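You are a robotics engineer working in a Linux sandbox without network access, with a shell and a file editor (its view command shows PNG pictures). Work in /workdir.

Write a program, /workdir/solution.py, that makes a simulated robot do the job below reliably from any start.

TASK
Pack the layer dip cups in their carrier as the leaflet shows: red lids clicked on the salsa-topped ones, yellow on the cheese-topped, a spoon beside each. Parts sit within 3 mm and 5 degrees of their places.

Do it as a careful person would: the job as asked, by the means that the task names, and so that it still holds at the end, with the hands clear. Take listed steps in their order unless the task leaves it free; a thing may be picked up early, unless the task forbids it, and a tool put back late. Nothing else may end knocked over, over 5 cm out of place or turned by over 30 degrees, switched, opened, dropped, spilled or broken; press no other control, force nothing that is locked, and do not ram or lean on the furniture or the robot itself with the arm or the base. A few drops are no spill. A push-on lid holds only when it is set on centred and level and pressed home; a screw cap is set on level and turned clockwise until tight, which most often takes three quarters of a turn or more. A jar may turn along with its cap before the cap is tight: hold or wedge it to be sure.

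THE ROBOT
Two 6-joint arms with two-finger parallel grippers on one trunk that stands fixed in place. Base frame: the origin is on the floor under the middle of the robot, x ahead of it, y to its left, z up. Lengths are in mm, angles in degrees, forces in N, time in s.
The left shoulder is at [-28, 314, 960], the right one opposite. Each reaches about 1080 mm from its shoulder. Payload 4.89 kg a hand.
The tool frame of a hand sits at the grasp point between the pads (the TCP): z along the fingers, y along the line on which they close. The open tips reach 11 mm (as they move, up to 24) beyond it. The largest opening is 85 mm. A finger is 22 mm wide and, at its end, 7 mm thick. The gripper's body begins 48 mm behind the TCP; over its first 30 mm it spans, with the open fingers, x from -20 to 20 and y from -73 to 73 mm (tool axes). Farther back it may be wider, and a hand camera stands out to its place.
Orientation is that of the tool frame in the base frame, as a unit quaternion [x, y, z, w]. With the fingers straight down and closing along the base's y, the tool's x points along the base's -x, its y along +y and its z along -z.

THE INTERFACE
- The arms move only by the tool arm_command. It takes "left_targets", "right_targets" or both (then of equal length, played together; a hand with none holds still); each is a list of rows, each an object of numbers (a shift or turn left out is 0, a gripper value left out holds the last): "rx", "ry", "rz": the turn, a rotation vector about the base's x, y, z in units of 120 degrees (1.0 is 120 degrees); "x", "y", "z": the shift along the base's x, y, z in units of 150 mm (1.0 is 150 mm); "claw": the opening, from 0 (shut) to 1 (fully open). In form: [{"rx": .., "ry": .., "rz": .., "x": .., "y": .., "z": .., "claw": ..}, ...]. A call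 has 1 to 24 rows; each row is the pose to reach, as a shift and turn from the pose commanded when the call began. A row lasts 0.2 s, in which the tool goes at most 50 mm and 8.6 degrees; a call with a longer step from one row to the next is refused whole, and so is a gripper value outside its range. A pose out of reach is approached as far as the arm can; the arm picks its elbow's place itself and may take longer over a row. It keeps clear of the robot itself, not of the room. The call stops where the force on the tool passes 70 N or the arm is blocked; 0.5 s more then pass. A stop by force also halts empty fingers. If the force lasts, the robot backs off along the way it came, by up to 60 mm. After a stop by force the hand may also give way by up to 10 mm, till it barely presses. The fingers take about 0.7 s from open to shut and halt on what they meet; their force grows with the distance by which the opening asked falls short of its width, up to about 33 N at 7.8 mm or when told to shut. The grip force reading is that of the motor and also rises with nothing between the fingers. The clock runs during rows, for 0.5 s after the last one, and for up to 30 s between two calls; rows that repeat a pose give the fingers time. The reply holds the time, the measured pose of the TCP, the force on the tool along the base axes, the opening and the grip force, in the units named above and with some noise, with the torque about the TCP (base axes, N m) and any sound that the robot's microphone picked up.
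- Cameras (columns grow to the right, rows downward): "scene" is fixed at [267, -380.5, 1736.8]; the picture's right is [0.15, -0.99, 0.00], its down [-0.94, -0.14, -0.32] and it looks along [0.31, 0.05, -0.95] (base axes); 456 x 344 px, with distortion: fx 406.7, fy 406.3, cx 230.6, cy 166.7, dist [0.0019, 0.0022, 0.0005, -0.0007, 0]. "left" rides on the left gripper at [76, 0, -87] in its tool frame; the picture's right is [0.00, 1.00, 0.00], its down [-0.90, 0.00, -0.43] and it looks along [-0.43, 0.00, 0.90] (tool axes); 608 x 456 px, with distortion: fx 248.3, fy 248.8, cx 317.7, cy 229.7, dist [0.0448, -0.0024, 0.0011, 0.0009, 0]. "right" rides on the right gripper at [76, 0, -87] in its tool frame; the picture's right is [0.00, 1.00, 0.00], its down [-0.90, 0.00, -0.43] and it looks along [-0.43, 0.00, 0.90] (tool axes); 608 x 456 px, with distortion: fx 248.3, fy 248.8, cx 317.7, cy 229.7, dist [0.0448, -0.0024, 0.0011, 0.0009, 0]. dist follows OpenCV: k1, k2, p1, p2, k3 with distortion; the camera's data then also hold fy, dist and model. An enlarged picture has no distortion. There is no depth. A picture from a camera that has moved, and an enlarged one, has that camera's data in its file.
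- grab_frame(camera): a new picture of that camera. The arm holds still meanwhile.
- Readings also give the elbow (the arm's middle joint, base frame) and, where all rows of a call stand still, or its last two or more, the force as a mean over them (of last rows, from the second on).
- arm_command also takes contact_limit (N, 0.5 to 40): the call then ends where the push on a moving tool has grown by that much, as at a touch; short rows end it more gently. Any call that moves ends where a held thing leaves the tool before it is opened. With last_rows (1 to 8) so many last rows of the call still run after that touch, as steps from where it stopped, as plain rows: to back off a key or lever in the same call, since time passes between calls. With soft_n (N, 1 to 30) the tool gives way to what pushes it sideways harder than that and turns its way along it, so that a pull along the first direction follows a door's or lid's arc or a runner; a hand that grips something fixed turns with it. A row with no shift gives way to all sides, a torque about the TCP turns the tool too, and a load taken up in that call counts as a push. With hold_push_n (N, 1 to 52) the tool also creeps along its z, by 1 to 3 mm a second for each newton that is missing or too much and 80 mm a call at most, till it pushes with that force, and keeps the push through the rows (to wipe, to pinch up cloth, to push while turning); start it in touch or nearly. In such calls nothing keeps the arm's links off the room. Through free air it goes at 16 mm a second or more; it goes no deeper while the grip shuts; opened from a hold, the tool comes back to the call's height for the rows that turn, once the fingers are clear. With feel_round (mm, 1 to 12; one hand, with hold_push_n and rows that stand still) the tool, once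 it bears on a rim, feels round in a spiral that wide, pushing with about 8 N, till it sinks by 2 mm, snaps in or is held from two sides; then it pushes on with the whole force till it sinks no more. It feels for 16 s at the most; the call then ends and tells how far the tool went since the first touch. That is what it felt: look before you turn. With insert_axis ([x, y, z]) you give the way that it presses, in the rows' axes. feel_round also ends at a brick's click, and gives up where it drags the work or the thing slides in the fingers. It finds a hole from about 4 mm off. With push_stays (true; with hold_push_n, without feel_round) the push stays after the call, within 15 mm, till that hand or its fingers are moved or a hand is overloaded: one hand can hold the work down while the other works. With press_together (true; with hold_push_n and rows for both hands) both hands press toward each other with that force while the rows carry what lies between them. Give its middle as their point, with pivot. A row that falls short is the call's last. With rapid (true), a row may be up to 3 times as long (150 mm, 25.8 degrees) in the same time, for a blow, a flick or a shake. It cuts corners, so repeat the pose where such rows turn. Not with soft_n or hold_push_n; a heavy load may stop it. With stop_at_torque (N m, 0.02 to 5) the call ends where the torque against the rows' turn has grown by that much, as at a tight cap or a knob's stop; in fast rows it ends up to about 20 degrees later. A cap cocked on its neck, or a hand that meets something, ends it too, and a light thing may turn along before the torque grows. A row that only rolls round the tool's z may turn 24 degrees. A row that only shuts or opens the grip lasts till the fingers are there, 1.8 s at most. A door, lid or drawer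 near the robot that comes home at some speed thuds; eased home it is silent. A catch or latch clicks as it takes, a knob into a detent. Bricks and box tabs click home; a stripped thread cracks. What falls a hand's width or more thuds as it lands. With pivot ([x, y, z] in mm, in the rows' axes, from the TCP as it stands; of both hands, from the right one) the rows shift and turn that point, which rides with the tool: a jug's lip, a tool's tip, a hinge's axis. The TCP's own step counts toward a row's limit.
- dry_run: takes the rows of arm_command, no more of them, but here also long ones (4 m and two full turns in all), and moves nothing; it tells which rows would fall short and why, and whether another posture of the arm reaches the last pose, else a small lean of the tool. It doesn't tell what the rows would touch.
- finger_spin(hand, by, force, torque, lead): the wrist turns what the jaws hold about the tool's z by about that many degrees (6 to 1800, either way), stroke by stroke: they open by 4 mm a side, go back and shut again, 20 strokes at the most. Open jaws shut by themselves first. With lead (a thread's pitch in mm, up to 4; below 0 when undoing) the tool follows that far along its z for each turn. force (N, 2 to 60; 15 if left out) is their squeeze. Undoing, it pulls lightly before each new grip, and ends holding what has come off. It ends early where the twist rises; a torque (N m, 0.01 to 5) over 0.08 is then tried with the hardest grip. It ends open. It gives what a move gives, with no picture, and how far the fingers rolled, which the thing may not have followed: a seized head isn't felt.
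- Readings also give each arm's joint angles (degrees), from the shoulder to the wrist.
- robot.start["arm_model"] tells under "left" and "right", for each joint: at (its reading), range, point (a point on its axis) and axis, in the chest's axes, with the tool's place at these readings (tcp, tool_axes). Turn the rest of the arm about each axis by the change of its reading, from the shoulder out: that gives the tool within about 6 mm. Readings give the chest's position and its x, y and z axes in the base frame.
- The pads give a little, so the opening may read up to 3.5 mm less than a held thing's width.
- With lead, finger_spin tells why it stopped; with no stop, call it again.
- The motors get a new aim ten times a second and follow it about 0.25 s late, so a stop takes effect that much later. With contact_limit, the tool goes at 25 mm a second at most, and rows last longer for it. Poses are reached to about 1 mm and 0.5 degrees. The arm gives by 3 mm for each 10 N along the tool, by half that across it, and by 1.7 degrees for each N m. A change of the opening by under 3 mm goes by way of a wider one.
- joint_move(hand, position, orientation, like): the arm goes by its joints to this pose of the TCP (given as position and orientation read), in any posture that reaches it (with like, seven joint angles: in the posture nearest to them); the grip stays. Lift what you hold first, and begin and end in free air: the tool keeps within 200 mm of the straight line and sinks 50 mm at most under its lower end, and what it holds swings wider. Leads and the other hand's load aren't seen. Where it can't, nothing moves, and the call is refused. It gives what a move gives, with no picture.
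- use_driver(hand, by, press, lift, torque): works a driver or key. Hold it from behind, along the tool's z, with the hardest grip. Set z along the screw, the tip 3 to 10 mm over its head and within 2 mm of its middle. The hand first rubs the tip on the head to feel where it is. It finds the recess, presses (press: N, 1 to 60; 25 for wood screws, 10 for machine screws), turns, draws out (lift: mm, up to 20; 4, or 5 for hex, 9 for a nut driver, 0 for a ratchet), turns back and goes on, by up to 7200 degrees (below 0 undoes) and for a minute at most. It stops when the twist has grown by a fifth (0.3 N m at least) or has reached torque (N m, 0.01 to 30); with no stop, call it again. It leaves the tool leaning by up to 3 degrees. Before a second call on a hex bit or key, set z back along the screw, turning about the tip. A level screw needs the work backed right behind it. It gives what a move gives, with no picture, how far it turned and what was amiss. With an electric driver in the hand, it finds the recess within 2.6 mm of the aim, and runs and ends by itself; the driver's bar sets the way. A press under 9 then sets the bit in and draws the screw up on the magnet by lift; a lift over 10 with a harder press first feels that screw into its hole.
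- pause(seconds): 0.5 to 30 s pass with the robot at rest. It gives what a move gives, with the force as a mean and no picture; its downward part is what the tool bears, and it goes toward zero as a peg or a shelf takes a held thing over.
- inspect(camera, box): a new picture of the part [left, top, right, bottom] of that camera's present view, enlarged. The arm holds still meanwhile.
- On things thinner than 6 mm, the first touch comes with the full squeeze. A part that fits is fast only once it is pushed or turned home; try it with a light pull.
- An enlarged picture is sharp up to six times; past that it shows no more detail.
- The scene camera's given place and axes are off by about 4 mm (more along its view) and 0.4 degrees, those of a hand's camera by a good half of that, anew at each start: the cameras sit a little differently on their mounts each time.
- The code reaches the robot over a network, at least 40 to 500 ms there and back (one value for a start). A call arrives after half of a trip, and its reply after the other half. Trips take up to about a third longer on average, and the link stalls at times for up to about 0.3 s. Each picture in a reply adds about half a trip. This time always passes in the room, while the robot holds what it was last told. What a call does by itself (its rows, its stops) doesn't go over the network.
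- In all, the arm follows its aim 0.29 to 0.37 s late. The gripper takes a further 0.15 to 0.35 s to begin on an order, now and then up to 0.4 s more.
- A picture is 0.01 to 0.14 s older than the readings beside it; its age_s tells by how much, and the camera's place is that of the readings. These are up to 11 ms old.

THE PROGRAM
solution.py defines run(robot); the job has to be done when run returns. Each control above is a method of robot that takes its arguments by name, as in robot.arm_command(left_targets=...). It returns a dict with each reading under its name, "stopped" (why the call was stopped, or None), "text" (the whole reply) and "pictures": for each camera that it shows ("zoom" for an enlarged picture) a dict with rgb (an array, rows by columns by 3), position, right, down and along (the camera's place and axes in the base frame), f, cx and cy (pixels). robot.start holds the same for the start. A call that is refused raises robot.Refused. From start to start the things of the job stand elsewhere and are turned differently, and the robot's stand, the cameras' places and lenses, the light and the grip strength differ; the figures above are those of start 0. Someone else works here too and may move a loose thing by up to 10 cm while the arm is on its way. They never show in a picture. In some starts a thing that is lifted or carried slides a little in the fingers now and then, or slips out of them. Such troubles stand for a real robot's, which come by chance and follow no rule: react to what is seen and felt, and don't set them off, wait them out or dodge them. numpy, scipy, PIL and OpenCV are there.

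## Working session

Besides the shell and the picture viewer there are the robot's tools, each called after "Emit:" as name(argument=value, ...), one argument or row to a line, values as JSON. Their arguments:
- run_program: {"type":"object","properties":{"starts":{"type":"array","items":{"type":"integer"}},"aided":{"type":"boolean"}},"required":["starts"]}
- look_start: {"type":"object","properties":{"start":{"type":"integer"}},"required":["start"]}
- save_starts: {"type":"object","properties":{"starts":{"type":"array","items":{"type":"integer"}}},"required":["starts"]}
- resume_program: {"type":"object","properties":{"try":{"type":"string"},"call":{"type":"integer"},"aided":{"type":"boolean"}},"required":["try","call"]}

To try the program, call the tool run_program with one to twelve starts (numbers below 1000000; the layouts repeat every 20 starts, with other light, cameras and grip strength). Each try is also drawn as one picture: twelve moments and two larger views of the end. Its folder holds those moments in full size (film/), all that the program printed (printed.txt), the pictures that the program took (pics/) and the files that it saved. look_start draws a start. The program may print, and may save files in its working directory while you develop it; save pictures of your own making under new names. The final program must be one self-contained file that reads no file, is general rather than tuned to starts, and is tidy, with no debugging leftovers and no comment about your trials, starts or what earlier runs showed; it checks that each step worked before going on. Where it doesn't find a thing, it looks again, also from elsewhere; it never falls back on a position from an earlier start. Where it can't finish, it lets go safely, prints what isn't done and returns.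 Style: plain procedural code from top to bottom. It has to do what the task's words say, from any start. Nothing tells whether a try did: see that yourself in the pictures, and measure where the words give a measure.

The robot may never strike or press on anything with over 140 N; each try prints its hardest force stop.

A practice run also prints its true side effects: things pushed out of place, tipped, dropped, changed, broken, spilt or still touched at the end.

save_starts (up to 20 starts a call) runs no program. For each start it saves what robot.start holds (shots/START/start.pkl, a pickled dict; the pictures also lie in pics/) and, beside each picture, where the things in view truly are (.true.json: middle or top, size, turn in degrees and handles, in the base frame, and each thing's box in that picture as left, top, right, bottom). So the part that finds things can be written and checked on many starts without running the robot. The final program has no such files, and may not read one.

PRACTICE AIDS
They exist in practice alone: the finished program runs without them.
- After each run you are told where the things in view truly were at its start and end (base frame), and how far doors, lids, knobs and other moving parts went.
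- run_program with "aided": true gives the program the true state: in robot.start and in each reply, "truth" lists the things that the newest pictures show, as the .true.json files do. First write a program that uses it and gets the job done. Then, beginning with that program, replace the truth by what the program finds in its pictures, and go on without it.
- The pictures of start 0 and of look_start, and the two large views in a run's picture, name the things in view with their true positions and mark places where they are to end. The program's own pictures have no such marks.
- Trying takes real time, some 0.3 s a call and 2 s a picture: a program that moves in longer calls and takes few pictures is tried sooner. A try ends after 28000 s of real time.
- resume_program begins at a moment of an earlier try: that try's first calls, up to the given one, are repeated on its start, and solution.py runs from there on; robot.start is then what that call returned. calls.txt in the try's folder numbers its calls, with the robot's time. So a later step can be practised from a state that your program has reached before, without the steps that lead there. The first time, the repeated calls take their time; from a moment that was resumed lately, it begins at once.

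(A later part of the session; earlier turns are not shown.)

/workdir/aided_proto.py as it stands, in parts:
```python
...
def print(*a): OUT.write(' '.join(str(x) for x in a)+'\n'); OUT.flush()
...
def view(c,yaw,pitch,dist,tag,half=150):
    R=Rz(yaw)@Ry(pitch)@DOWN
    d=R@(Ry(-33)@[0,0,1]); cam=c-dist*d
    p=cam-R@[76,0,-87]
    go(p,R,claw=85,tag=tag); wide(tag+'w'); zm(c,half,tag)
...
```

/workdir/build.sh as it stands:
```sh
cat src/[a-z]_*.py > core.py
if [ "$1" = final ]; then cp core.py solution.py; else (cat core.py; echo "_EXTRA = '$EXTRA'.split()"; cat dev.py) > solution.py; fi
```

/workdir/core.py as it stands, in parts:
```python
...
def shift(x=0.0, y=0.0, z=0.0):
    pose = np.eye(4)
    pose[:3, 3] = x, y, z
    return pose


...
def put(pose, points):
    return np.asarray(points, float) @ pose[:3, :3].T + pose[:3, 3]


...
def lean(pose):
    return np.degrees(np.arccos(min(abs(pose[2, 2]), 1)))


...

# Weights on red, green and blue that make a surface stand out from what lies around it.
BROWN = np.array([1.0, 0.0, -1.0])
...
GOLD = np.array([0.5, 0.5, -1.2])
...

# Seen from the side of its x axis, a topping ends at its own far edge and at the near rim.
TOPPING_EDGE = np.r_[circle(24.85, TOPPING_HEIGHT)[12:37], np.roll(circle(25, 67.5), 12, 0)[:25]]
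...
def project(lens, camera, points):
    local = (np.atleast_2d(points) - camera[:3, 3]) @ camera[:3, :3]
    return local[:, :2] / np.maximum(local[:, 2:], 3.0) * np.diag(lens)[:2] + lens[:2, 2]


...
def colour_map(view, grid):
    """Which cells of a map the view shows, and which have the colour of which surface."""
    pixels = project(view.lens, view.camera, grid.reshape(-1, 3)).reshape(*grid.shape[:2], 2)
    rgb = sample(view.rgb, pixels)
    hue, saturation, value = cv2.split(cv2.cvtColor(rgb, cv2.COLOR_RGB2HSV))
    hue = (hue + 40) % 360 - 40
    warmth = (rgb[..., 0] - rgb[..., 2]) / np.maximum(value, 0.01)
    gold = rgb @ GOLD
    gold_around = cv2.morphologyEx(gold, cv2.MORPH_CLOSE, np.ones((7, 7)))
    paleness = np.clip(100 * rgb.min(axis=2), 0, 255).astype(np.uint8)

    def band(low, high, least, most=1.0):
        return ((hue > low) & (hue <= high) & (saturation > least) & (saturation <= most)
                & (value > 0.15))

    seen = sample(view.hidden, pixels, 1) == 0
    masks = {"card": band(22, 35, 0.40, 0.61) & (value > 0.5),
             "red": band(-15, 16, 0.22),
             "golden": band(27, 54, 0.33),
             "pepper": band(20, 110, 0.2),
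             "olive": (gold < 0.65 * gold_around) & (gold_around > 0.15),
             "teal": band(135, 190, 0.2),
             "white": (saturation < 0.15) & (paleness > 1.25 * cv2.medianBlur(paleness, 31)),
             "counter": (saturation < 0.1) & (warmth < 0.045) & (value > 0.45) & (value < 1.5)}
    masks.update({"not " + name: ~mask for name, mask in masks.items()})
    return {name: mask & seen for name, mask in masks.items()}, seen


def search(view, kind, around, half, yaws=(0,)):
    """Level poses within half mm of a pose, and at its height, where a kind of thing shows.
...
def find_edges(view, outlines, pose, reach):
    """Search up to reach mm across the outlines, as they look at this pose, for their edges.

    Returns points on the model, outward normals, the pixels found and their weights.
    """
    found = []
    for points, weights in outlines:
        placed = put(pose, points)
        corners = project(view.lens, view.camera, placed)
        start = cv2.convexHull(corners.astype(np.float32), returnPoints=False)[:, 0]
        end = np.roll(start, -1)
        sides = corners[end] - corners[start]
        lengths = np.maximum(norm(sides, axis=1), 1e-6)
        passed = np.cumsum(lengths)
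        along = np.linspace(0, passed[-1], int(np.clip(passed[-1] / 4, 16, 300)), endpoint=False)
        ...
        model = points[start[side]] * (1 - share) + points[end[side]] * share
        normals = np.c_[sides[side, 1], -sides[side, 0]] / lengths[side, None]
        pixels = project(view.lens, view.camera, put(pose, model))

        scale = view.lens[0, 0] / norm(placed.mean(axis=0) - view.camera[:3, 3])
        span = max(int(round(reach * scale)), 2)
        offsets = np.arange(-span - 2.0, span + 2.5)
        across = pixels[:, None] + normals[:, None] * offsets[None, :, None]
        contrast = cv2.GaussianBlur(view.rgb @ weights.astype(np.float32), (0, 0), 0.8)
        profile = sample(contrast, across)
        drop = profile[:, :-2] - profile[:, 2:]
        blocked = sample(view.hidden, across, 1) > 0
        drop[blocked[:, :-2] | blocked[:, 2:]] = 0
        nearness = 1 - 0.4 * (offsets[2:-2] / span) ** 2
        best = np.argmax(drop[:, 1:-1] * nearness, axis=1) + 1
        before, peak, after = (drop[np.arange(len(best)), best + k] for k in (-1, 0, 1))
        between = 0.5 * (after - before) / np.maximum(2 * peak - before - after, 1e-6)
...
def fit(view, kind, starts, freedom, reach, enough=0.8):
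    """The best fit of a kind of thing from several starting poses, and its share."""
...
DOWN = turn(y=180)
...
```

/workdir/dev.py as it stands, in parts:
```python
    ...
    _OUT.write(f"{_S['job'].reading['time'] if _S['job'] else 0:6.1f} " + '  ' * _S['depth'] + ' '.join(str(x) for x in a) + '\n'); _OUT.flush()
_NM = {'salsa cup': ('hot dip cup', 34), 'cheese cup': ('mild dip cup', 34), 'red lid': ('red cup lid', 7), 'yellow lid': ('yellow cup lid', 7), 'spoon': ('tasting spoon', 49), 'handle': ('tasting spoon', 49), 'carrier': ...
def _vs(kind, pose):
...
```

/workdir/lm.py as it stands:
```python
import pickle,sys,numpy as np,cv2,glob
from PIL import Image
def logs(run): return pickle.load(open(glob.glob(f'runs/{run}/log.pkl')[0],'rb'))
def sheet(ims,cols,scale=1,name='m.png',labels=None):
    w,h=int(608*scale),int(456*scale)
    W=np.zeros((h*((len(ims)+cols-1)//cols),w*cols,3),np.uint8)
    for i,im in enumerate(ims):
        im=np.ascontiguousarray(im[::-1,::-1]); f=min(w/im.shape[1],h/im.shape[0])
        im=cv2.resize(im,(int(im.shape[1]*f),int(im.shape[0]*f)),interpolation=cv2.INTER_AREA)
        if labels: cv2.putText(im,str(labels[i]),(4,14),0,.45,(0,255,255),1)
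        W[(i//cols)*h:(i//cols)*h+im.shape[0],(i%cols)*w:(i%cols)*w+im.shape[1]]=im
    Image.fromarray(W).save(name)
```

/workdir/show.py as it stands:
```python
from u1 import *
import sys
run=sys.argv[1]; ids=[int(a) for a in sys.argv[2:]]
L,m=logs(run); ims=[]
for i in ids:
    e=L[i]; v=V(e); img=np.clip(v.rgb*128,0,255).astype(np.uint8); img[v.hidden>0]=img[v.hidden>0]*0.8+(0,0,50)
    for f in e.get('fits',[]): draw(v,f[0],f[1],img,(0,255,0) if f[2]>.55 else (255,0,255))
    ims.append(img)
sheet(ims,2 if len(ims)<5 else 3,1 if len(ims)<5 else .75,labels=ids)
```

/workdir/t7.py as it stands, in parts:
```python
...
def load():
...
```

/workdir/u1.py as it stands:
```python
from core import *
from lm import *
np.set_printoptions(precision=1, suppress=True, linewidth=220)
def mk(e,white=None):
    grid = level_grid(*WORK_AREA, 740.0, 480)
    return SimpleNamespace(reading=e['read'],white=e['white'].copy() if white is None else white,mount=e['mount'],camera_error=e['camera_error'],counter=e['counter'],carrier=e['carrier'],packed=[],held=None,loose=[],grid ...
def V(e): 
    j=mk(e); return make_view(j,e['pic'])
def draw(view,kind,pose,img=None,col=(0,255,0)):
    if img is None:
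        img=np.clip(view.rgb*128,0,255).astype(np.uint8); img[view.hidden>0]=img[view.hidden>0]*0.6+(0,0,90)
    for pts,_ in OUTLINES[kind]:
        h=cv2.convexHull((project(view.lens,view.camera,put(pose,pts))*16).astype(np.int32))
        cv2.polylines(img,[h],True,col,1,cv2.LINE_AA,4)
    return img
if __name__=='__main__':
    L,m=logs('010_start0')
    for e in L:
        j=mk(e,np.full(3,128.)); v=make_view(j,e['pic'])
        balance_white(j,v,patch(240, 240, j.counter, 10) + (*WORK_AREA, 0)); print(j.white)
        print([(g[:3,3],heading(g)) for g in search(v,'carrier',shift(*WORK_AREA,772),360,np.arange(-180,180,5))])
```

```bash
cd /workdir && sed -n '1,/pack salsa cup <\[-40. -39/p' runs/012_start15/out.txt | cut -c1-150 | grep -v "wall" | head -60; grep "fit rack" runs/012_start1/out.txt | head -3 | cut -c1-150;  grep "fit rack" runs/012_start13/out.txt | head -3 | cut -c1-150; python show.py 012_start7 22 24 26 20; cp m.png m1.png; python show.py 012_start1 0 5 6 59
```

```text
   0.0 get_ready
   4.6   find_carrier
   6.7     fit carrier <[ 732.2 -251.4  772. ] h-89 l0.0> share 0.86 err [-3.8  2.6  0. ] truetilt 0 dyaw -0 pic1
   6.7   survey <[ 345.7 -289.4 1288.1] h-0 l8.8>
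   6.7     fit red lid <[ 675.5 -519.7  740. ] h0 l0.0> share 0.95 err [-4.5  3.3  0. ] truetilt 0 pic5
   6.7     fit red lid <[ 682.9 -419.1  740. ] h0 l0.0> share 0.88 err [-4.1  2.9  0. ] truetilt 0 pic5
   6.7     fit yellow lid <[ 557.3 -411.1  740. ] h0 l0.0> share 0.96 err [-3.7  1.9  0. ] truetilt 0 pic5
   6.7     fit salsa cup <[540.9 -67.5 740. ] h0 l0.0> share 0.89 err [-3.1  2.5  0. ] truetilt 0 pic6
   6.7     fit cheese cup <[624. -48. 740.] h-0 l0.0> share 1.00 err [-3.  2.  0.] truetilt 0 pic6
   6.7     fit cheese cup <[701.8 -51.7 740. ] h0 l0.0> share 0.54 err [-5.2  1.3  0. ] truetilt 0 pic6
   6.7     fit rack <[ 558.6 -241.2  764. ] h-79 l0.0> share 0.97  pic6
   6.7     fit red lid <[ 675.8 -519.7  740. ] h0 l0.0> share 0.94 err [-4.2  3.3  0. ] truetilt 0 pic7
   6.7     fit red lid <[ 683.3 -419.   740. ] h0 l0.0> share 0.92 err [-3.7  3.   0. ] truetilt 0 pic7
   6.7     fit yellow lid <[ 786.4 -424.6  740. ] h0 l0.0> share 0.93 err [-4.6  2.4  0. ] truetilt 0 pic7
   6.7     fit rack <[ 613.7 -356.5  764. ] h-79 l0.0> share 0.10  pic7
   6.7     fit salsa cup <[802.7 -68.9 740. ] h-0 l0.0> share 0.86 err [-4.3  2.1  0. ] truetilt 0 pic8
   6.7     fit cheese cup <[703.4 -51.2 740. ] h-0 l0.0> share 0.95 err [-3.6  1.8  0. ] truetilt 0 pic8
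   6.7     fit cheese cup <[624.3 -47.9 740. ] h0 l0.0> share 0.92 err [-2.7  2.1  0. ] truetilt 0 pic8
   6.7   calibrate
  26.6   -> True
  26.6 loose [('yellow lid', array([ 557.3, -411.1])), ('salsa cup', array([540.9, -67.5])), ('rack', array([ 558.6, -241.2])), ('red lid', array([ 67
  26.6 pack salsa cup <[-40.  39. -28.] h0 l0.0>
  26.6   fetch_round salsa cup
  26.6     choose <[540.9 -67.5 799. ] h30 l0.0>
  26.6     close_in salsa cup <[540.9 -67.5 799. ] h30 l0.0> 70
  31.2       fit salsa cup <[543.6 -69.  740.3] h0 l0.0> share 0.84 err [-0.4  1.   0.3] truetilt 0 pic19
  32.4       settle miss [-0.4  0.3 -0.4]
  40.4       fit salsa cup <[543.6 -69.2 740.3] h0 l0.0> share 0.82 err [-0.4  0.8  0.3] truetilt 0 pic20
  41.6       settle miss [-0.3 -0.  -0.1]
  41.6     -> True
  41.6     take salsa cup <[543.6 -69.2 740.3] h30 l0.0>
  45.5     -> True gap 50.3
  45.5   -> True
  45.5   seat_cup <[-40.  39. -28.] h0 l0.0>
  45.5     choose <[ 773.8 -212.6  803.4] h31 l0.2>
  45.5     NOTE stopped in row 6 (right hand): the held thing left the tool; the commanded pose is now the measured one [0.4, -0.1, 0.6]
  47.6     STUCK stopped in row 6 (right hand): the held thing left the tool; the commanded pose is now the measured one
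  49.4   fetch_round salsa cup
  49.4     choose <[802.7 -68.9 799. ] h30 l0.0>
  49.4     close_in salsa cup <[802.7 -68.9 799. ] h30 l0.0> 70
  54.1       fit salsa cup <[807.  -70.4 740.3] h-0 l0.0> share 0.91 err [-0.   0.6  0.3] truetilt 0 pic21
  55.5       settle miss [-0.3 -0.7 -0.3]
  63.7       fit salsa cup <[806.9 -70.6 740.3] h0 l0.0> share 0.83 err [-0.1  0.4  0.3] truetilt 0 pic22
  64.9       settle miss [-0.   0.1 -0.1]
  64.9     -> True
  64.9     take salsa cup <[806.9 -70.6 740.3] h30 l0.0>
  68.8     -> True gap 50.7
  68.8   -> True
  68.8   seat_cup <[-40.  39. -28.] h0 l0.0>
  68.8     choose <[ 773.9 -212.8  803.3] h31 l0.3>
  72.9     fit carrier <[ 735.6 -253.1  772.3] h-89 l0.0> share 1.00 err [-0.4  0.9  0.3] truetilt 0 dyaw -0 pic23
  77.9     fit salsa cup <[ 775.3 -212.3  798.6] h31 l0.2> share 0.88 err [0.2 0.8 0.6] truetilt 0 pic24
  77.9     held [-0.3 -0.1 59.3] [ 0.1 -0.3 -0.2] gap 50.7
  81.0     settle miss [-0.5 -0.1  0.6]
  81.0     NOTE stopped in row 20 (right hand): the force on the tool changed by as much as was asked; the commanded pose now lies on the row's line, 
  85.6     lower -0.07
  85.6   -> True
  89.2   check_packed salsa cup <[-40.  39. -28.] h0 l0.0>
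  89.2     fit salsa cup <[ 773.9 -212.8  744.1] h-89 l0.1> share 0.91 err [-0.2  0.2  0.1] truetilt 0 pic25
  89.2     fit carrier <[ 735.2 -253.2  772.3] h-89 l0.0> share 1.00 err [-0.8  0.8  0.3] truetilt 0 dyaw -0 pic25
   7.3     fit rack <[ 545.7 -294.3  764. ] h-87 l0.0> share 0.81  pic6
 388.4     fit rack <[ 547.8 -293.3  763.8] h-87 l0.0> share 0.60 err [  1.8 -37.3  -0.2] truetilt 0 dyaw 0 pic59
 392.4       fit rack <[ 547.8 -293.3  763.8] h-87 l0.0> share 0.61 err [  1.8 -37.3  -0.2] truetilt 0 dyaw 0 pic60
   7.6     fit rack <[ 378.3 -195.1  764. ] h-109 l0.0> share 0.92  pic4
  39.7       fit rack <[ 396.4 -159.2  763.2] h-109 l0.0> share 0.58  pic20
 146.3       fit rack <[ 453.4 -168.9  763.2] h-30 l0.0> share 0.12  pic34
```

View /workdir/m1.png

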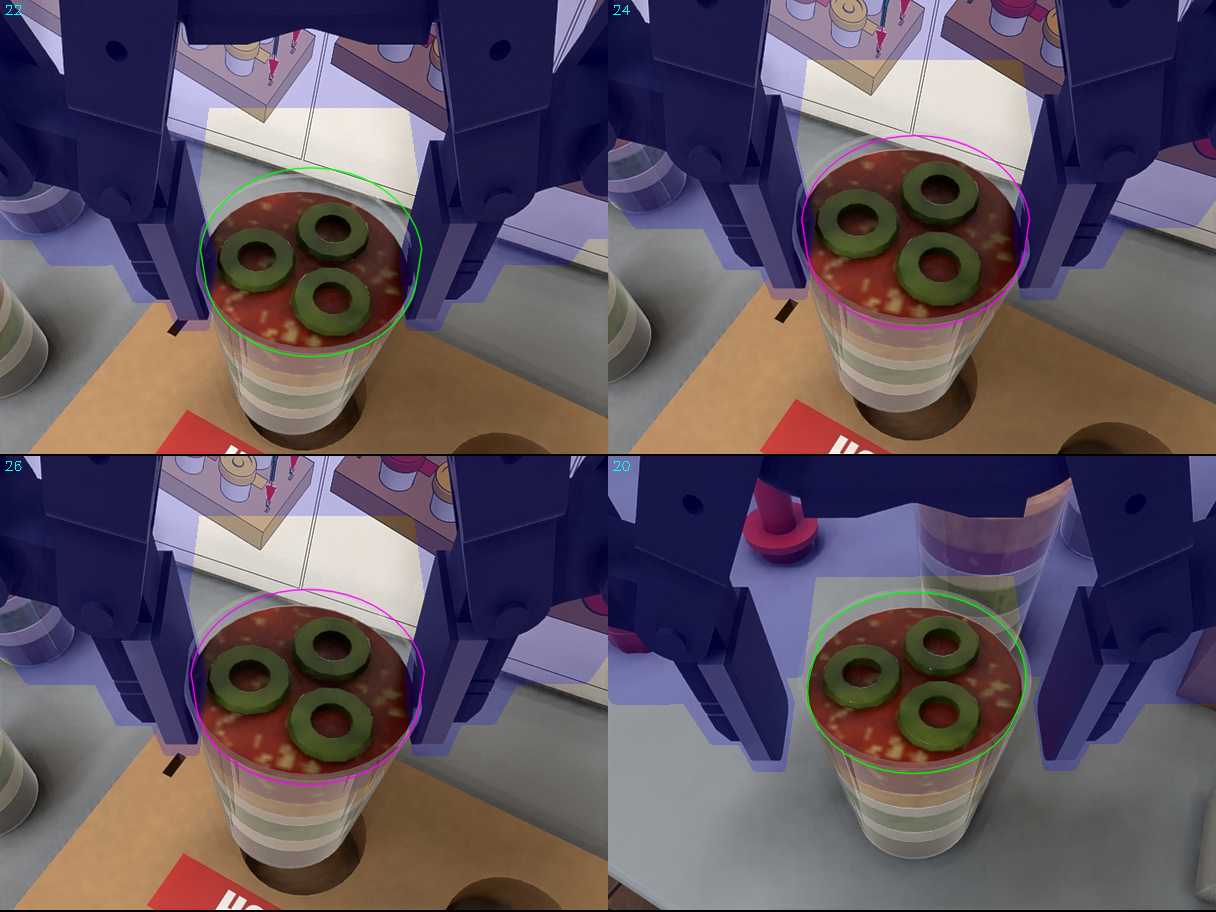

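View /workdir/m.png

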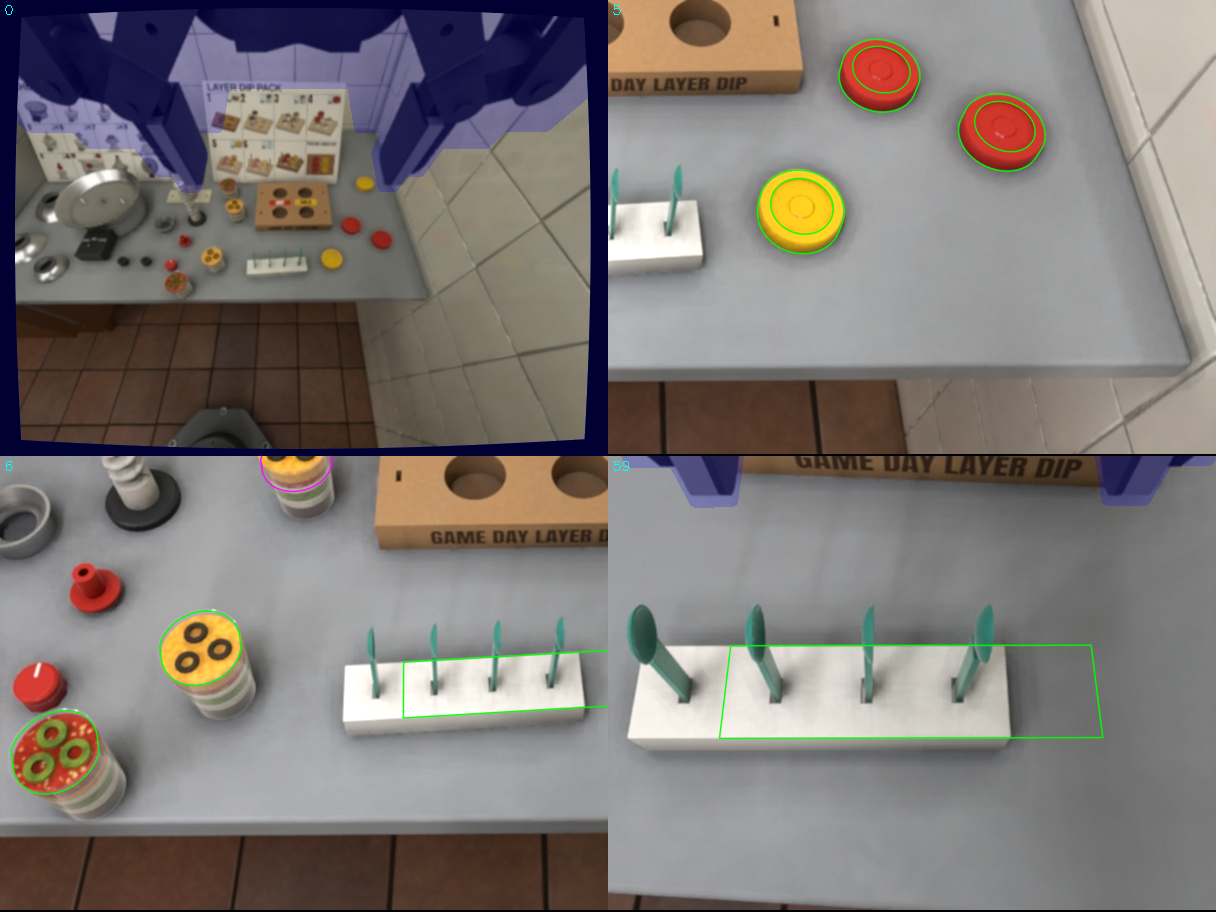

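```bash
cd /workdir && cat > ev.py <<'E'
import sys,re,glob
for d in sorted(sum([glob.glob(f'runs/{a}*') for a in sys.argv[1:]],[]),key=lambda s:(s[:8],int(s.split('start')[1].split('_')[0]))):
    try: L=open(d+'/out.txt').read().split('\n')
    except: continue
    ev=[];cur='';n=0;last=None
    for i,l in enumerate(L):
        t=l[:6].strip(); b=l[6:].strip()
        if b.startswith('pack '): n+=1; cur=f'#{n}'
        e=None
        if b.startswith('STUCK'): e=b[:60]
        elif b.startswith('NOTE') and 'snap' not in b and 'as much as was asked' not in b: e=re.sub(r'\(right hand\)|stopped in','',b[5:70])
        elif b.startswith('-> False'): e='F'+str((len(l)-len(l[6:].lstrip())-7)//2)+b[8:]
        elif b.startswith('survey') and n: e='survey'
        elif b.startswith('feel_in'): e='feel'
        elif b.startswith('lower') and float(b.split()[1])>3: e='rim'
        elif b.startswith('fit') and 'truetilt' in b and 'spoon' not in b and 'rack' not in b and n:
            tt=float(re.search(r'truetilt (\S+)',b)[1]); sh=float(re.search(r'share (\S+)',b)[1])
            er=[float(x) for x in re.search(r'err \[(.*?)\]',b)[1].split()]
            if tt>3 and max(map(abs,er))<40: e=f'tilt{tt:.0f}'
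            elif sh>.55 and max(map(abs,er))>2.5 and 'survey' not in ' '.join(ev[-3:]): e=f'ERR {b[4:14]} {er} {b.split()[-1]}'
        elif b.startswith('CHECK') or b.startswith('Traceback'): e=b[:28]
        if e and e!=last: ev.append(f'{cur}@{t[:-2]} {e}')
        if e: last=e
    print(d[5:],' | '.join(ev[:14]+(['...']+ev[-1:] if len(ev)>14 else [])))
E
python ev.py 012; sed -n '/pack spoon <\[ 97. -39/,$p' runs/012_start15/out.txt | cut -c1-140 | head -22
```

```text
012_start1 #9@405 STUCK it is out of reach | #10@424 F1 | #10@457 rim | #12@573 CHECK BAD worst 77.3 tilt 2 
012_start2 #4@200 survey | #10@586 rim | #12@734 CHECK ok worst 2.0 tilt 2 []
012_start7 #1@56 tilt5 | #1@60 rim | #1@60 F1 | #1@69 tilt5 | #1@75 rim | #1@75 F1 | #1@85 tilt5 | #1@89 rim | #1@89 F1 | #1@98 tilt5 | #1@104 rim | #1@104 F1 | #1@113 tilt5 | #1@123 rim | ... | #11@722 CHECK BAD worst 78.7 tilt 3 
012_start8 #10@444 ERR handle <[  [-0.1, 9.5, -0.2] pic73 | #10@454 rim | #12@570 CHECK ok worst 2.2 tilt 3 []
012_start9 #11@624 rim | #12@708 CHECK ok worst 2.0 tilt 2 []
012_start13 #1@39 F2 | #1@39 F1 | #1@48 F2 | #1@48 F1 | #3@146 F2 | #3@146 F1 | #6@293 F2 | #6@293 F1 | #9@438 STUCK no spoon is left in the rack | #12@504 CHECK BAD worst 282.3 tilt 3
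012_start15 #1@45  row 6 : the held thing left the tool; the  | #1@47 STUCK stopped in row 6 (right hand): the held thing left the | #2@89 survey | #2@98 tilt85 | #2@98 survey | #2@103 tilt85 | #2@103 survey | #2@108 tilt85 | #2@108 STUCK no salsa cup is to be seen | #2@108 survey | #2@118 tilt85 | #2@118 survey | #2@122 tilt85 | #2@122 survey | ... | #11@635 CHECK BAD worst 78.3 tilt 3 
012_start19 #2@81 F2 | #2@81 F1 | #7@326 F2 | #7@326 F1 | #7@331 F2 | #7@331 F1 | #12@608 CHECK ok worst 2.1 tilt 2 []
 578.8 pack spoon <[ 97. -39. -28.] h0 l0.0>
 578.8   fetch_spoon
 578.8     choose <[ 561.4 -242.   864.3] h11 l0.0>
 582.7     fit rack <[ 561.4 -241.9  764.3] h-79 l0.0> share 0.97 err [-0.6  0.1  0.3] truetilt 0 dyaw -0 pic248
 582.7     spoons_in [57.0]
 582.7     choose <[ 572.2 -297.8  832.3] h11 l0.0>
 582.7     close_in rack <[ 572.2 -297.8  832.3] h11 l0.0> 22
 586.4       fit rack <[ 561.5 -241.8  764.3] h-79 l0.0> share 0.98 err [-0.5  0.2  0.3] truetilt 0 dyaw -0 pic249
 587.7       settle miss [0.4 0.  0.5]
 594.3       fit rack <[ 561.5 -242.1  764.3] h-79 l0.0> share 0.99 err [-0.5 -0.1  0.3] truetilt 0 dyaw -0 pic250
 595.5       settle miss [ 0.7 -0.2  0.3]
 595.5     -> True
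 595.5     fit spoon <[ 572.1 -297.2  744.3] h-79 l3.9> share 0.75 err [-0.3  0.4  0.2] truetilt 4 dyaw -0 pic251
 595.5     fit spoon <[ 572.  -296.6  744.3] h101 l5.1> share 0.43 err [-1.7  0.1  0.2] truetilt 4 dyaw 180 pic251
 595.5     take spoon <[ 572.4 -298.   744.3] h-79 l0.0>
 600.4     -> False gap 21.9
 600.4   -> False
 600.4   fetch_spoon
 600.4     choose <[ 561.5 -242.1  864.3] h11 l0.0>
 603.1     fit rack <[ 561.  -241.5  764.3] h-79 l0.0> share 0.97 err [-1.   0.5  0.3] truetilt 0 dyaw -0 pic252
 603.1     spoons_in [57.0]
 603.1     choose <[ 571.8 -297.4  832.3] h11 l0.0>
```

```bash
cd /workdir && sed -n '/pack spoon <\[ 97. -39/,$p' runs/012_start15/out.txt | cut -c1-140 | sed -n '23,48p'; echo; sed -n '/pack salsa cup <\[-40.  39/,/seat_cup/p' runs/012_start13/out.txt | cut -c1-140 | head -40; echo; awk '$1>=75 && $1<=82 || $1>=320 && $1<=332' runs/012_start19/out.txt | cut -c1-140 | head -40;  awk '$1>=195 && $1<=208' runs/012_start2/out.txt | cut -c1-140 | head -8; grep "cheese" runs/012_start2/out.txt | head -5 | cut -c1-140
```

```text
 603.1     close_in rack <[ 571.8 -297.4  832.3] h11 l0.0> 22
 605.5       fit rack <[ 561.3 -241.6  764.3] h-79 l0.0> share 0.99 err [-0.7  0.4  0.3] truetilt 0 dyaw -0 pic253
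 606.8       settle miss [0.4 0.7 0.2]
 613.4       fit rack <[ 561.4 -241.7  764.3] h-79 l0.0> share 0.99 err [-0.6  0.3  0.3] truetilt 0 dyaw -0 pic254
 614.6       settle miss [ 0.1 -0.3  0.3]
 614.6     -> True
 614.6     fit spoon <[ 572.1 -297.9  744.3] h-79 l3.0> share 0.42 err [-0.9  0.5  0.2] truetilt 3 dyaw 1 pic255
 614.6     fit spoon <[ 572.  -297.4  744.3] h101 l2.2> share 0.45 err [-0.7  0.4  0.2] truetilt 3 dyaw 181 pic255
 614.6     take spoon <[ 572.2 -297.7  744.3] h101 l0.0>
 618.0     -> True gap 3.4
 618.0   -> True
 618.0   seat_spoon <[ 97. -39. -28.] h0 l0.0>
 618.0     STUCK it is out of reach
 618.0     STUCK it is out of reach
 618.0   seat_spoon <[ 97. -39. -28.] h0 l0.0>
 618.0     STUCK it is out of reach
 618.0     STUCK it is out of reach
 618.0   seat_spoon <[ 97. -39. -28.] h0 l0.0>
 618.0     STUCK it is out of reach
 618.0     STUCK it is out of reach
 618.0   seat_spoon <[ 97. -39. -28.] h0 l0.0>
 618.0     STUCK it is out of reach
 618.0     STUCK it is out of reach
 618.0   seat_spoon <[ 97. -39. -28.] h0 l0.0>
 618.0     STUCK it is out of reach
 618.0     STUCK it is out of reach

  33.9 pack salsa cup <[-40.  39. -28.] h0 l0.0>
  33.9   fetch_round salsa cup
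  33.9     choose <[368.5  -9.9 799. ] h30 l0.0>
  33.9     close_in salsa cup <[368.5  -9.9 799. ] h30 l0.0> 70
  39.7       fit salsa cup <[368.7  -9.8 739.2] h-0 l0.0> share 0.26 err [-6.3 -3.8 -0.8] truetilt 0 pic19
  39.7       fit salsa cup <[375.7  -6.7 739.2] h-0 l0.0> share 0.95 err [ 0.7 -0.7 -0.8] truetilt 0 pic20
  39.7       fit cheese cup <[480.5 -24.2 739.2] h0 l0.0> share 0.16 err [-3.5  0.8 -0.8] truetilt 0 pic20
  39.7       fit rack <[ 396.4 -159.2  763.2] h-109 l0.0> share 0.58  pic20
  39.7     -> False
  39.7   -> False
  39.7   fetch_round salsa cup
  39.7     choose <[690.3 -64.3 799. ] h30 l12.0>
  39.7     close_in salsa cup <[690.3 -64.3 799. ] h30 l12.0> 70
  45.6       fit salsa cup <[693.3 -63.5 739.2] h0 l0.0> share 0.20 err [-5.7 -1.5 -0.8] truetilt 0 pic21
  48.6       fit salsa cup <[699.1 -62.2 739.2] h0 l0.0> share 1.00 err [ 0.1 -0.2 -0.8] truetilt 0 pic22
  48.6       fit cheese cup <[585.6 -49.1 739.2] h-0 l0.0> share 0.78 err [-0.4 -0.1 -0.8] truetilt 0 pic22
  48.6     -> False
  48.6   -> False
  48.6   fetch_round salsa cup
  48.6     choose <[375.7  -6.7 798.2] h30 l0.0>
  48.6     close_in salsa cup <[375.7  -6.7 798.2] h30 l0.0> 70
  53.6       fit salsa cup <[375.3  -6.4 739.2] h-0 l0.0> share 0.82 err [ 0.3 -0.4 -0.8] truetilt 0 pic23
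  55.3       settle miss [ 0.9 -0.6 -1. ]
  63.8       fit salsa cup <[375.2  -6.1 739.2] h0 l0.0> share 0.85 err [ 0.2 -0.1 -0.8] truetilt 0 pic24
  65.5       settle miss [-0.2  0.1  0.7]
  65.5     -> True
  65.5     take salsa cup <[375.2  -6.1 739.2] h30 l0.0>
  69.7     -> True gap 50.5
  69.7   -> True
  69.7   seat_cup <[-40.  39. -28.] h0 l0.0>

  79.1       fit salsa cup <[574.8 -50.3 740.6] h0 l0.0> share 0.89 err [ 0.8 -0.3  0.6] truetilt 0 pic24
  81.7       fit salsa cup <[574.9 -50.9 740.6] h-0 l0.0> share 0.95 err [ 0.9 -0.9  0.6] truetilt 0 pic25
  81.7       fit cheese cup <[469.8 -52.3 740.6] h-0 l0.0> share 0.70 err [-0.2  0.7  0.6] truetilt 0 pic25
  81.7     -> False
  81.7   -> False
  81.7   fetch_round salsa cup
  81.7     choose <[574.9 -50.9 799.6] h60 l0.0>
  81.7     close_in salsa cup <[574.9 -50.9 799.6] h60 l0.0> 70
 322.7       fit yellow lid <[ 231.5 -361.6  740.6] h0 l0.0> share 0.01 err [-26.5  74.4   0.6] truetilt 0 pic52
 326.1       fit yellow lid <[ 258.5 -437.4  740.6] h0 l0.0> share 0.98 err [ 0.5 -1.4  0.6] truetilt 0 pic53
 326.1     -> False
 326.1   -> False
 326.1   fetch_round yellow lid
 326.1     choose <[ 488.7 -506.7  764.7] h90 l24.0>
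 326.1     close_in yellow lid <[ 488.7 -506.7  764.7] h90 l24.0> 74
 331.6       fit yellow lid <[ 489.6 -504.9  740.6] h0 l0.0> share 1.00 err [-0.4  0.1  0.6] truetilt 0 pic54
 331.6       fit yellow lid <[ 490.2 -505.2  740.6] h0 l0.0> share 0.89 err [ 0.2 -0.2  0.6] truetilt 0 pic55
 331.6     -> False
 331.6   -> False
 331.6   fetch_round yellow lid
 331.6     choose <[ 262.5 -435.1  765.4] h30 l24.0>
 331.6     close_in yellow lid <[ 262.5 -435.1  765.4] h30 l24.0> 74
 196.0     lower 0.25
 196.0   -> True
 200.4   check_packed cheese cup <[ 40.  39. -28.] h0 l0.0>
 200.4     fit cheese cup <[ 805.6 -405.   744.2] h-88 l0.4> share 0.93 err [-0.5 -0.8  0.1] truetilt 0 pic33
 200.4     fit carrier <[ 765.4 -366.6  771.9] h-88 l0.0> share 1.00 err [-0.6 -0.6 -0.1] truetilt 0 dyaw -0 pic33
 200.4   -> <[ 39.7  38.9 -27.7] h0 l0.4>
 200.4 -> <[ 39.7  38.9 -27.7] h0 l0.4>
 200.4 pack cheese cup <[ 40. -39. -28.] h0 l0.0>
   8.2     fit cheese cup <[ 612.9 -150.   740. ] h-0 l0.0> share 0.69 err [-0.1 -1.   0. ] truetilt 0 pic6
   8.2     fit cheese cup <[ 613.2 -149.9  740. ] h-0 l0.0> share 0.68 err [ 0.2 -0.9  0. ] truetilt 0 pic8
   8.2     fit cheese cup <[ 714.  -168.8  740. ] h0 l0.0> share 0.58 err [ 1.  -0.8  0. ] truetilt 0 pic8
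  40.3 loose [('red lid', array([ 546.2, -438.2])), ('yellow lid', array([ 591.7, -547.8])), ('salsa cup', array([ 523. , -172.8])), ('rack'
 142.1 pack cheese cup <[ 40.  39. -28.] h0 l0.0>
```

```bash
cd /workdir && cat > u2.py <<'E'
from u1 import *
import time
L,m=logs('012_start7')
for i in (22,24,26,28):
    e=L[i]; v=V(e); v.hidden[:]=0
    t=min([t for t in e['truth'] if t['name']=='hot dip cup'],key=lambda t:norm(np.array(t['centre'])-v.tool[:3,3]))
    pose=v.tool@shift(z=59)@DOWN
    t0=time.time()
    for z in (0,-7,-14,-21):
        r=[]
        for x in (0,7,-7):
            p,s=fit(v,'salsa cup',[pose@shift(x,0,z)],(5,3,6,5,5,0),6)
            r.append(f"{s:.2f} {put(p,(0,0,34))-t['centre']} l{lean(p):.1f}")
        print(i,z,r)
    print(time.time()-t0,t)
E
python u2.py; python show.py 012_start15 251 255 247 241; cp m.png m1.png;  python show.py 012_start8 72 73 74 75; grep -E "pic7[2-5]" runs/012_start8/out.txt | cut -c1-140
```

```text
22 0 ['0.09 [ 1.6 -0.4  8.4] l1.6', '0.10 [9.  5.4 5.8] l6.6', '0.49 [-2.1 -5.   7.2] l1.8']
22 -7 ['0.55 [ 1.2 -1.9  3.5] l1.1', '0.09 [7.3 2.5 2.2] l1.4', '0.91 [-0.5  0.3  0.5] l4.4']
22 -14 ['0.90 [-0.   0.5 -0. ] l4.2', '0.25 [ 7.2  3.2 -6.5] l4.6', '0.38 [-5.2 -3.2  6.8] l5.8']
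22 -21 ['0.90 [ 0.1  0.6 -0.1] l4.2', '0.85 [ 0.5  0.8 -0.5] l4.0', '0.24 [-3.4 -4.3 -6.9] l0.2']
0.8297286033630371 {'name': 'hot dip cup', 'centre': [606.0, -302.0, 817.0], 'size': [52.0, 52.0, 68.0], 'yaw': -22.0, 'tilt': 5, 'foot_top_z': [780.0, 853.0]}
24 0 ['0.08 [ 1.1 -4.8 15.4] l2.6', '0.05 [ 9.2  1.9 18.1] l0.8', '0.90 [ 0.2 -0.1  1.1] l4.8']
24 -7 ['0.90 [0.5 0.1 0.7] l4.7', '0.07 [8.2 2.6 0.9] l2.0', '0.90 [ 0.3 -0.   0.9] l4.8']
24 -14 ['0.90 [0.6 0.1 0.6] l4.6', '0.45 [ 6.4  2.9 -5.9] l6.5', '0.43 [-4.1 -3.2  7.1] l5.9']
24 -21 ['0.92 [0.7 0.2 0.5] l4.6', '0.90 [1.  0.4 0.2] l4.5', '0.22 [-2.7 -4.4 -7.1] l1.0']
0.7335264682769775 {'name': 'hot dip cup', 'centre': [605.0, -300.0, 830.0], 'size': [52.0, 52.0, 68.0], 'yaw': -22.0, 'tilt': 5, 'foot_top_z': [794.0, 867.0]}
26 0 ['0.07 [ 0.8 -4.9 15.2] l2.2', '0.07 [ 8.   3.6 15.5] l2.2', '0.90 [-0.6 -0.2  0.8] l4.4']
26 -7 ['0.91 [-0.2 -0.   0.5] l4.2', '0.08 [7.5 2.6 0.3] l2.8', '0.91 [-0.4 -0.2  0.7] l4.3']
26 -14 ['0.91 [-0.1  0.   0.4] l4.2', '0.45 [ 5.7  2.8 -6.1] l6.4', '0.42 [-4.7 -3.3  6.8] l6.0']
26 -21 ['0.92 [-0.   0.1  0.3] l4.1', '0.90 [ 0.3  0.3 -0. ] l4.0', '0.23 [-3.1 -4.6 -6.9] l0.4']
0.7932372093200684 {'name': 'hot dip cup', 'centre': [606.0, -301.0, 829.0], 'size': [52.0, 52.0, 68.0], 'yaw': -22.0, 'tilt': 5, 'foot_top_z': [793.0, 866.0]}
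28 0 ['0.09 [ 1.9 -3.5 15.1] l1.3', '0.09 [ 8.6  4.2 15.9] l1.8', '0.90 [0.3 0.6 0.5] l4.4']
28 -7 ['0.91 [0.7 0.8 0.1] l4.2', '0.05 [ 8.3  3.8 -0.7] l2.9', '0.91 [0.4 0.7 0.3] l4.3']
28 -14 ['0.90 [ 0.8  0.9 -0. ] l4.2', '0.45 [ 6.6  3.6 -6.4] l6.5', '0.42 [-3.9 -2.4  6.5] l6.0']
28 -21 ['0.92 [ 0.9  0.9 -0.1] l4.1', '0.90 [ 1.2  1.1 -0.4] l4.0', '0.21 [-2.5 -3.7 -7.8] l1.0']
0.81211256980896 {'name': 'hot dip cup', 'centre': [605.0, -301.0, 830.0], 'size': [52.0, 52.0, 68.0], 'yaw': -22.0, 'tilt': 5, 'foot_top_z': [793.0, 866.0]}
 441.9     fit handle <[ 517.3 -346.6  796.4] h2 l0.9> share 1.00 err [0.  0.7 0.4] truetilt 1 dyaw -0 pic72
 444.1     fit handle <[ 519.1 -338.2  775.8] h2 l1.0> share 0.89 err [-0.1  9.5 -0.2] truetilt 0 dyaw -0 pic73
 444.1     fit carrier <[ 614.9 -304.6  772. ] h2 l0.0> share 0.94 err [-0.1  0.4  0. ] truetilt 0 dyaw -0 pic73
 455.7     fit handle <[ 519.4 -355.8  778. ] h2 l0.9> share 0.97 err [-0.3  1.2  0. ] truetilt 1 dyaw 0 pic74
 455.7     fit carrier <[ 615.  -304.5  772. ] h2 l0.0> share 1.00 err [0.  0.5 0. ] truetilt 0 dyaw 0 pic74
 466.7     fit spoon <[ 520.2 -346.7  744.1] h2 l2.7> share 0.68 err [-0.1  0.2  0. ] truetilt 3 dyaw 0 pic75
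 466.7     fit carrier <[ 615.1 -306.1  772. ] h2 l0.0> share 0.62 err [ 0.1 -1.1  0. ] truetilt 0 dyaw 0 pic75
```

View /workdir/m1.png

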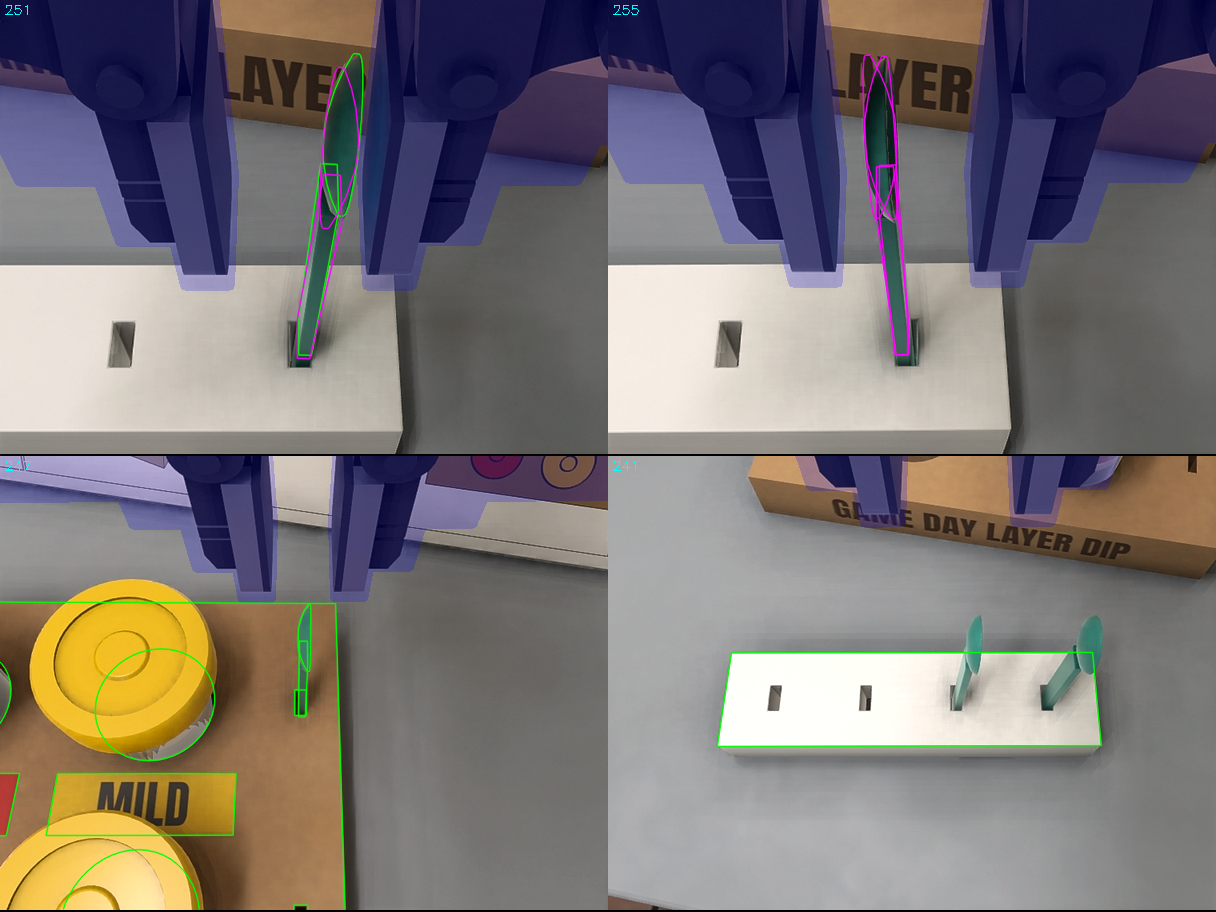

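View /workdir/m.png

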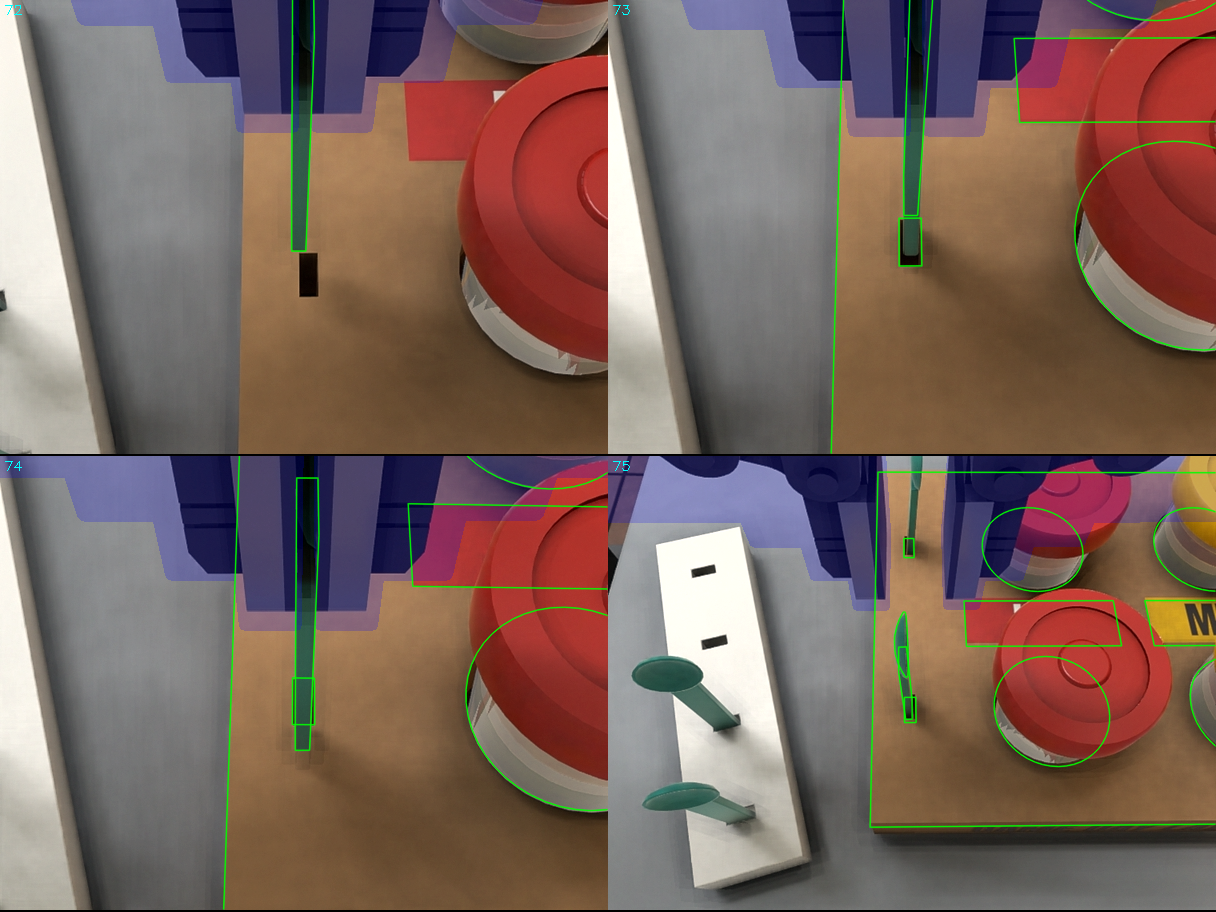

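```bash
cd /workdir && python - <<'E'
p='src/c_parts.py'; s=open(p).read()
old=s[s.index('# Weights on red'):s.index('# Seen from the side')]
new='''# Weights on red, green and blue that make a surface stand out from what lies around it,
# and the floor under which all colours count alike.
BROWN = (1.0, 0.0, -1.0), -2.0
HOLE = (-1.0, 0.0, 1.0), -2.0
RED = (1.0, -1.0, 0.0), -2.0
YELLOW = (0.0, 1.0, -1.2), -2.0
TEAL = (-1.0, 0.6, 0.4), 0.0
DIP = (0.25, 0.0, -1.0), -2.0
BRIGHT = (0.4, 0.4, 0.2), 0.0
SHADE = (-1.0, 0.0, 0.0), -3.0

'''
s=s.replace(old,new).replace('-BROWN','HOLE')
open(p,'w').write(s)
p='src/d_vision.py'; s=open(p).read()
s=s.replace("gold = rgb @ GOLD","gold = rgb @ (0.5, 0.5, -1.2)").replace("for points, weights in outlines:","for points, (weights, floor) in outlines:")
s=s.replace("contrast = cv2.GaussianBlur(view.rgb @ weights.astype(np.float32), (0, 0), 0.8)","contrast = cv2.GaussianBlur(np.maximum(view.rgb @ np.float32(weights), floor), (0, 0), 0.8)")
s=s.replace("cv2.medianBlur(paleness, 31)","cv2.medianBlur(paleness, 61)")
open(p,'w').write(s)
E
sh build.sh; cat > u3.py <<'E'
from u1 import *
import core,glob,pickle,os
def tr(e,name,p):
    ts=[t for t in e['truth'] if t['name']==name]
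    return min(ts,key=lambda t:norm(np.array(t['centre'])-p)) if ts else None
def data(pats,kind):
    D=[]
    for d in sorted(sum([glob.glob(f'runs/{p}*') for p in pats],[])):
        L,m=pickle.load(open(d+'/log.pkl','rb'))
        for i,e in enumerate(L):
            f=[f for f in e.get('fits',[]) if f[0]==kind]
            if f: D.append((d[5:],i,e,f))
    return D
if __name__=='__main__':
    D=data(['011','012'],'spoon')
    ims=[]
    for d,i,e,f in D[:40]:
        v=V(e); p=max(f,key=lambda f:f[2])[1]
        c=project(v.lens,v.camera,put(p,(0,0,82)))[0]; s=v.lens[0,0]/norm(put(p,(0,0,82))-v.camera[:3,3])
        M=np.array([[1,0,-c[0]],[0,1,-c[1]]])*(9/s)+[[0,0,75],[0,0,150]]
        ims.append(cv2.warpAffine(np.clip(v.rgb*150,0,255).astype(np.uint8),M,(150,300),flags=cv2.INTER_CUBIC)[::-1,::-1])
    Image.fromarray(np.vstack([np.hstack(ims[k:k+10]) for k in range(0,30,10)])).save('m.png')
E
python u3.py
```

```text
(no output)
```

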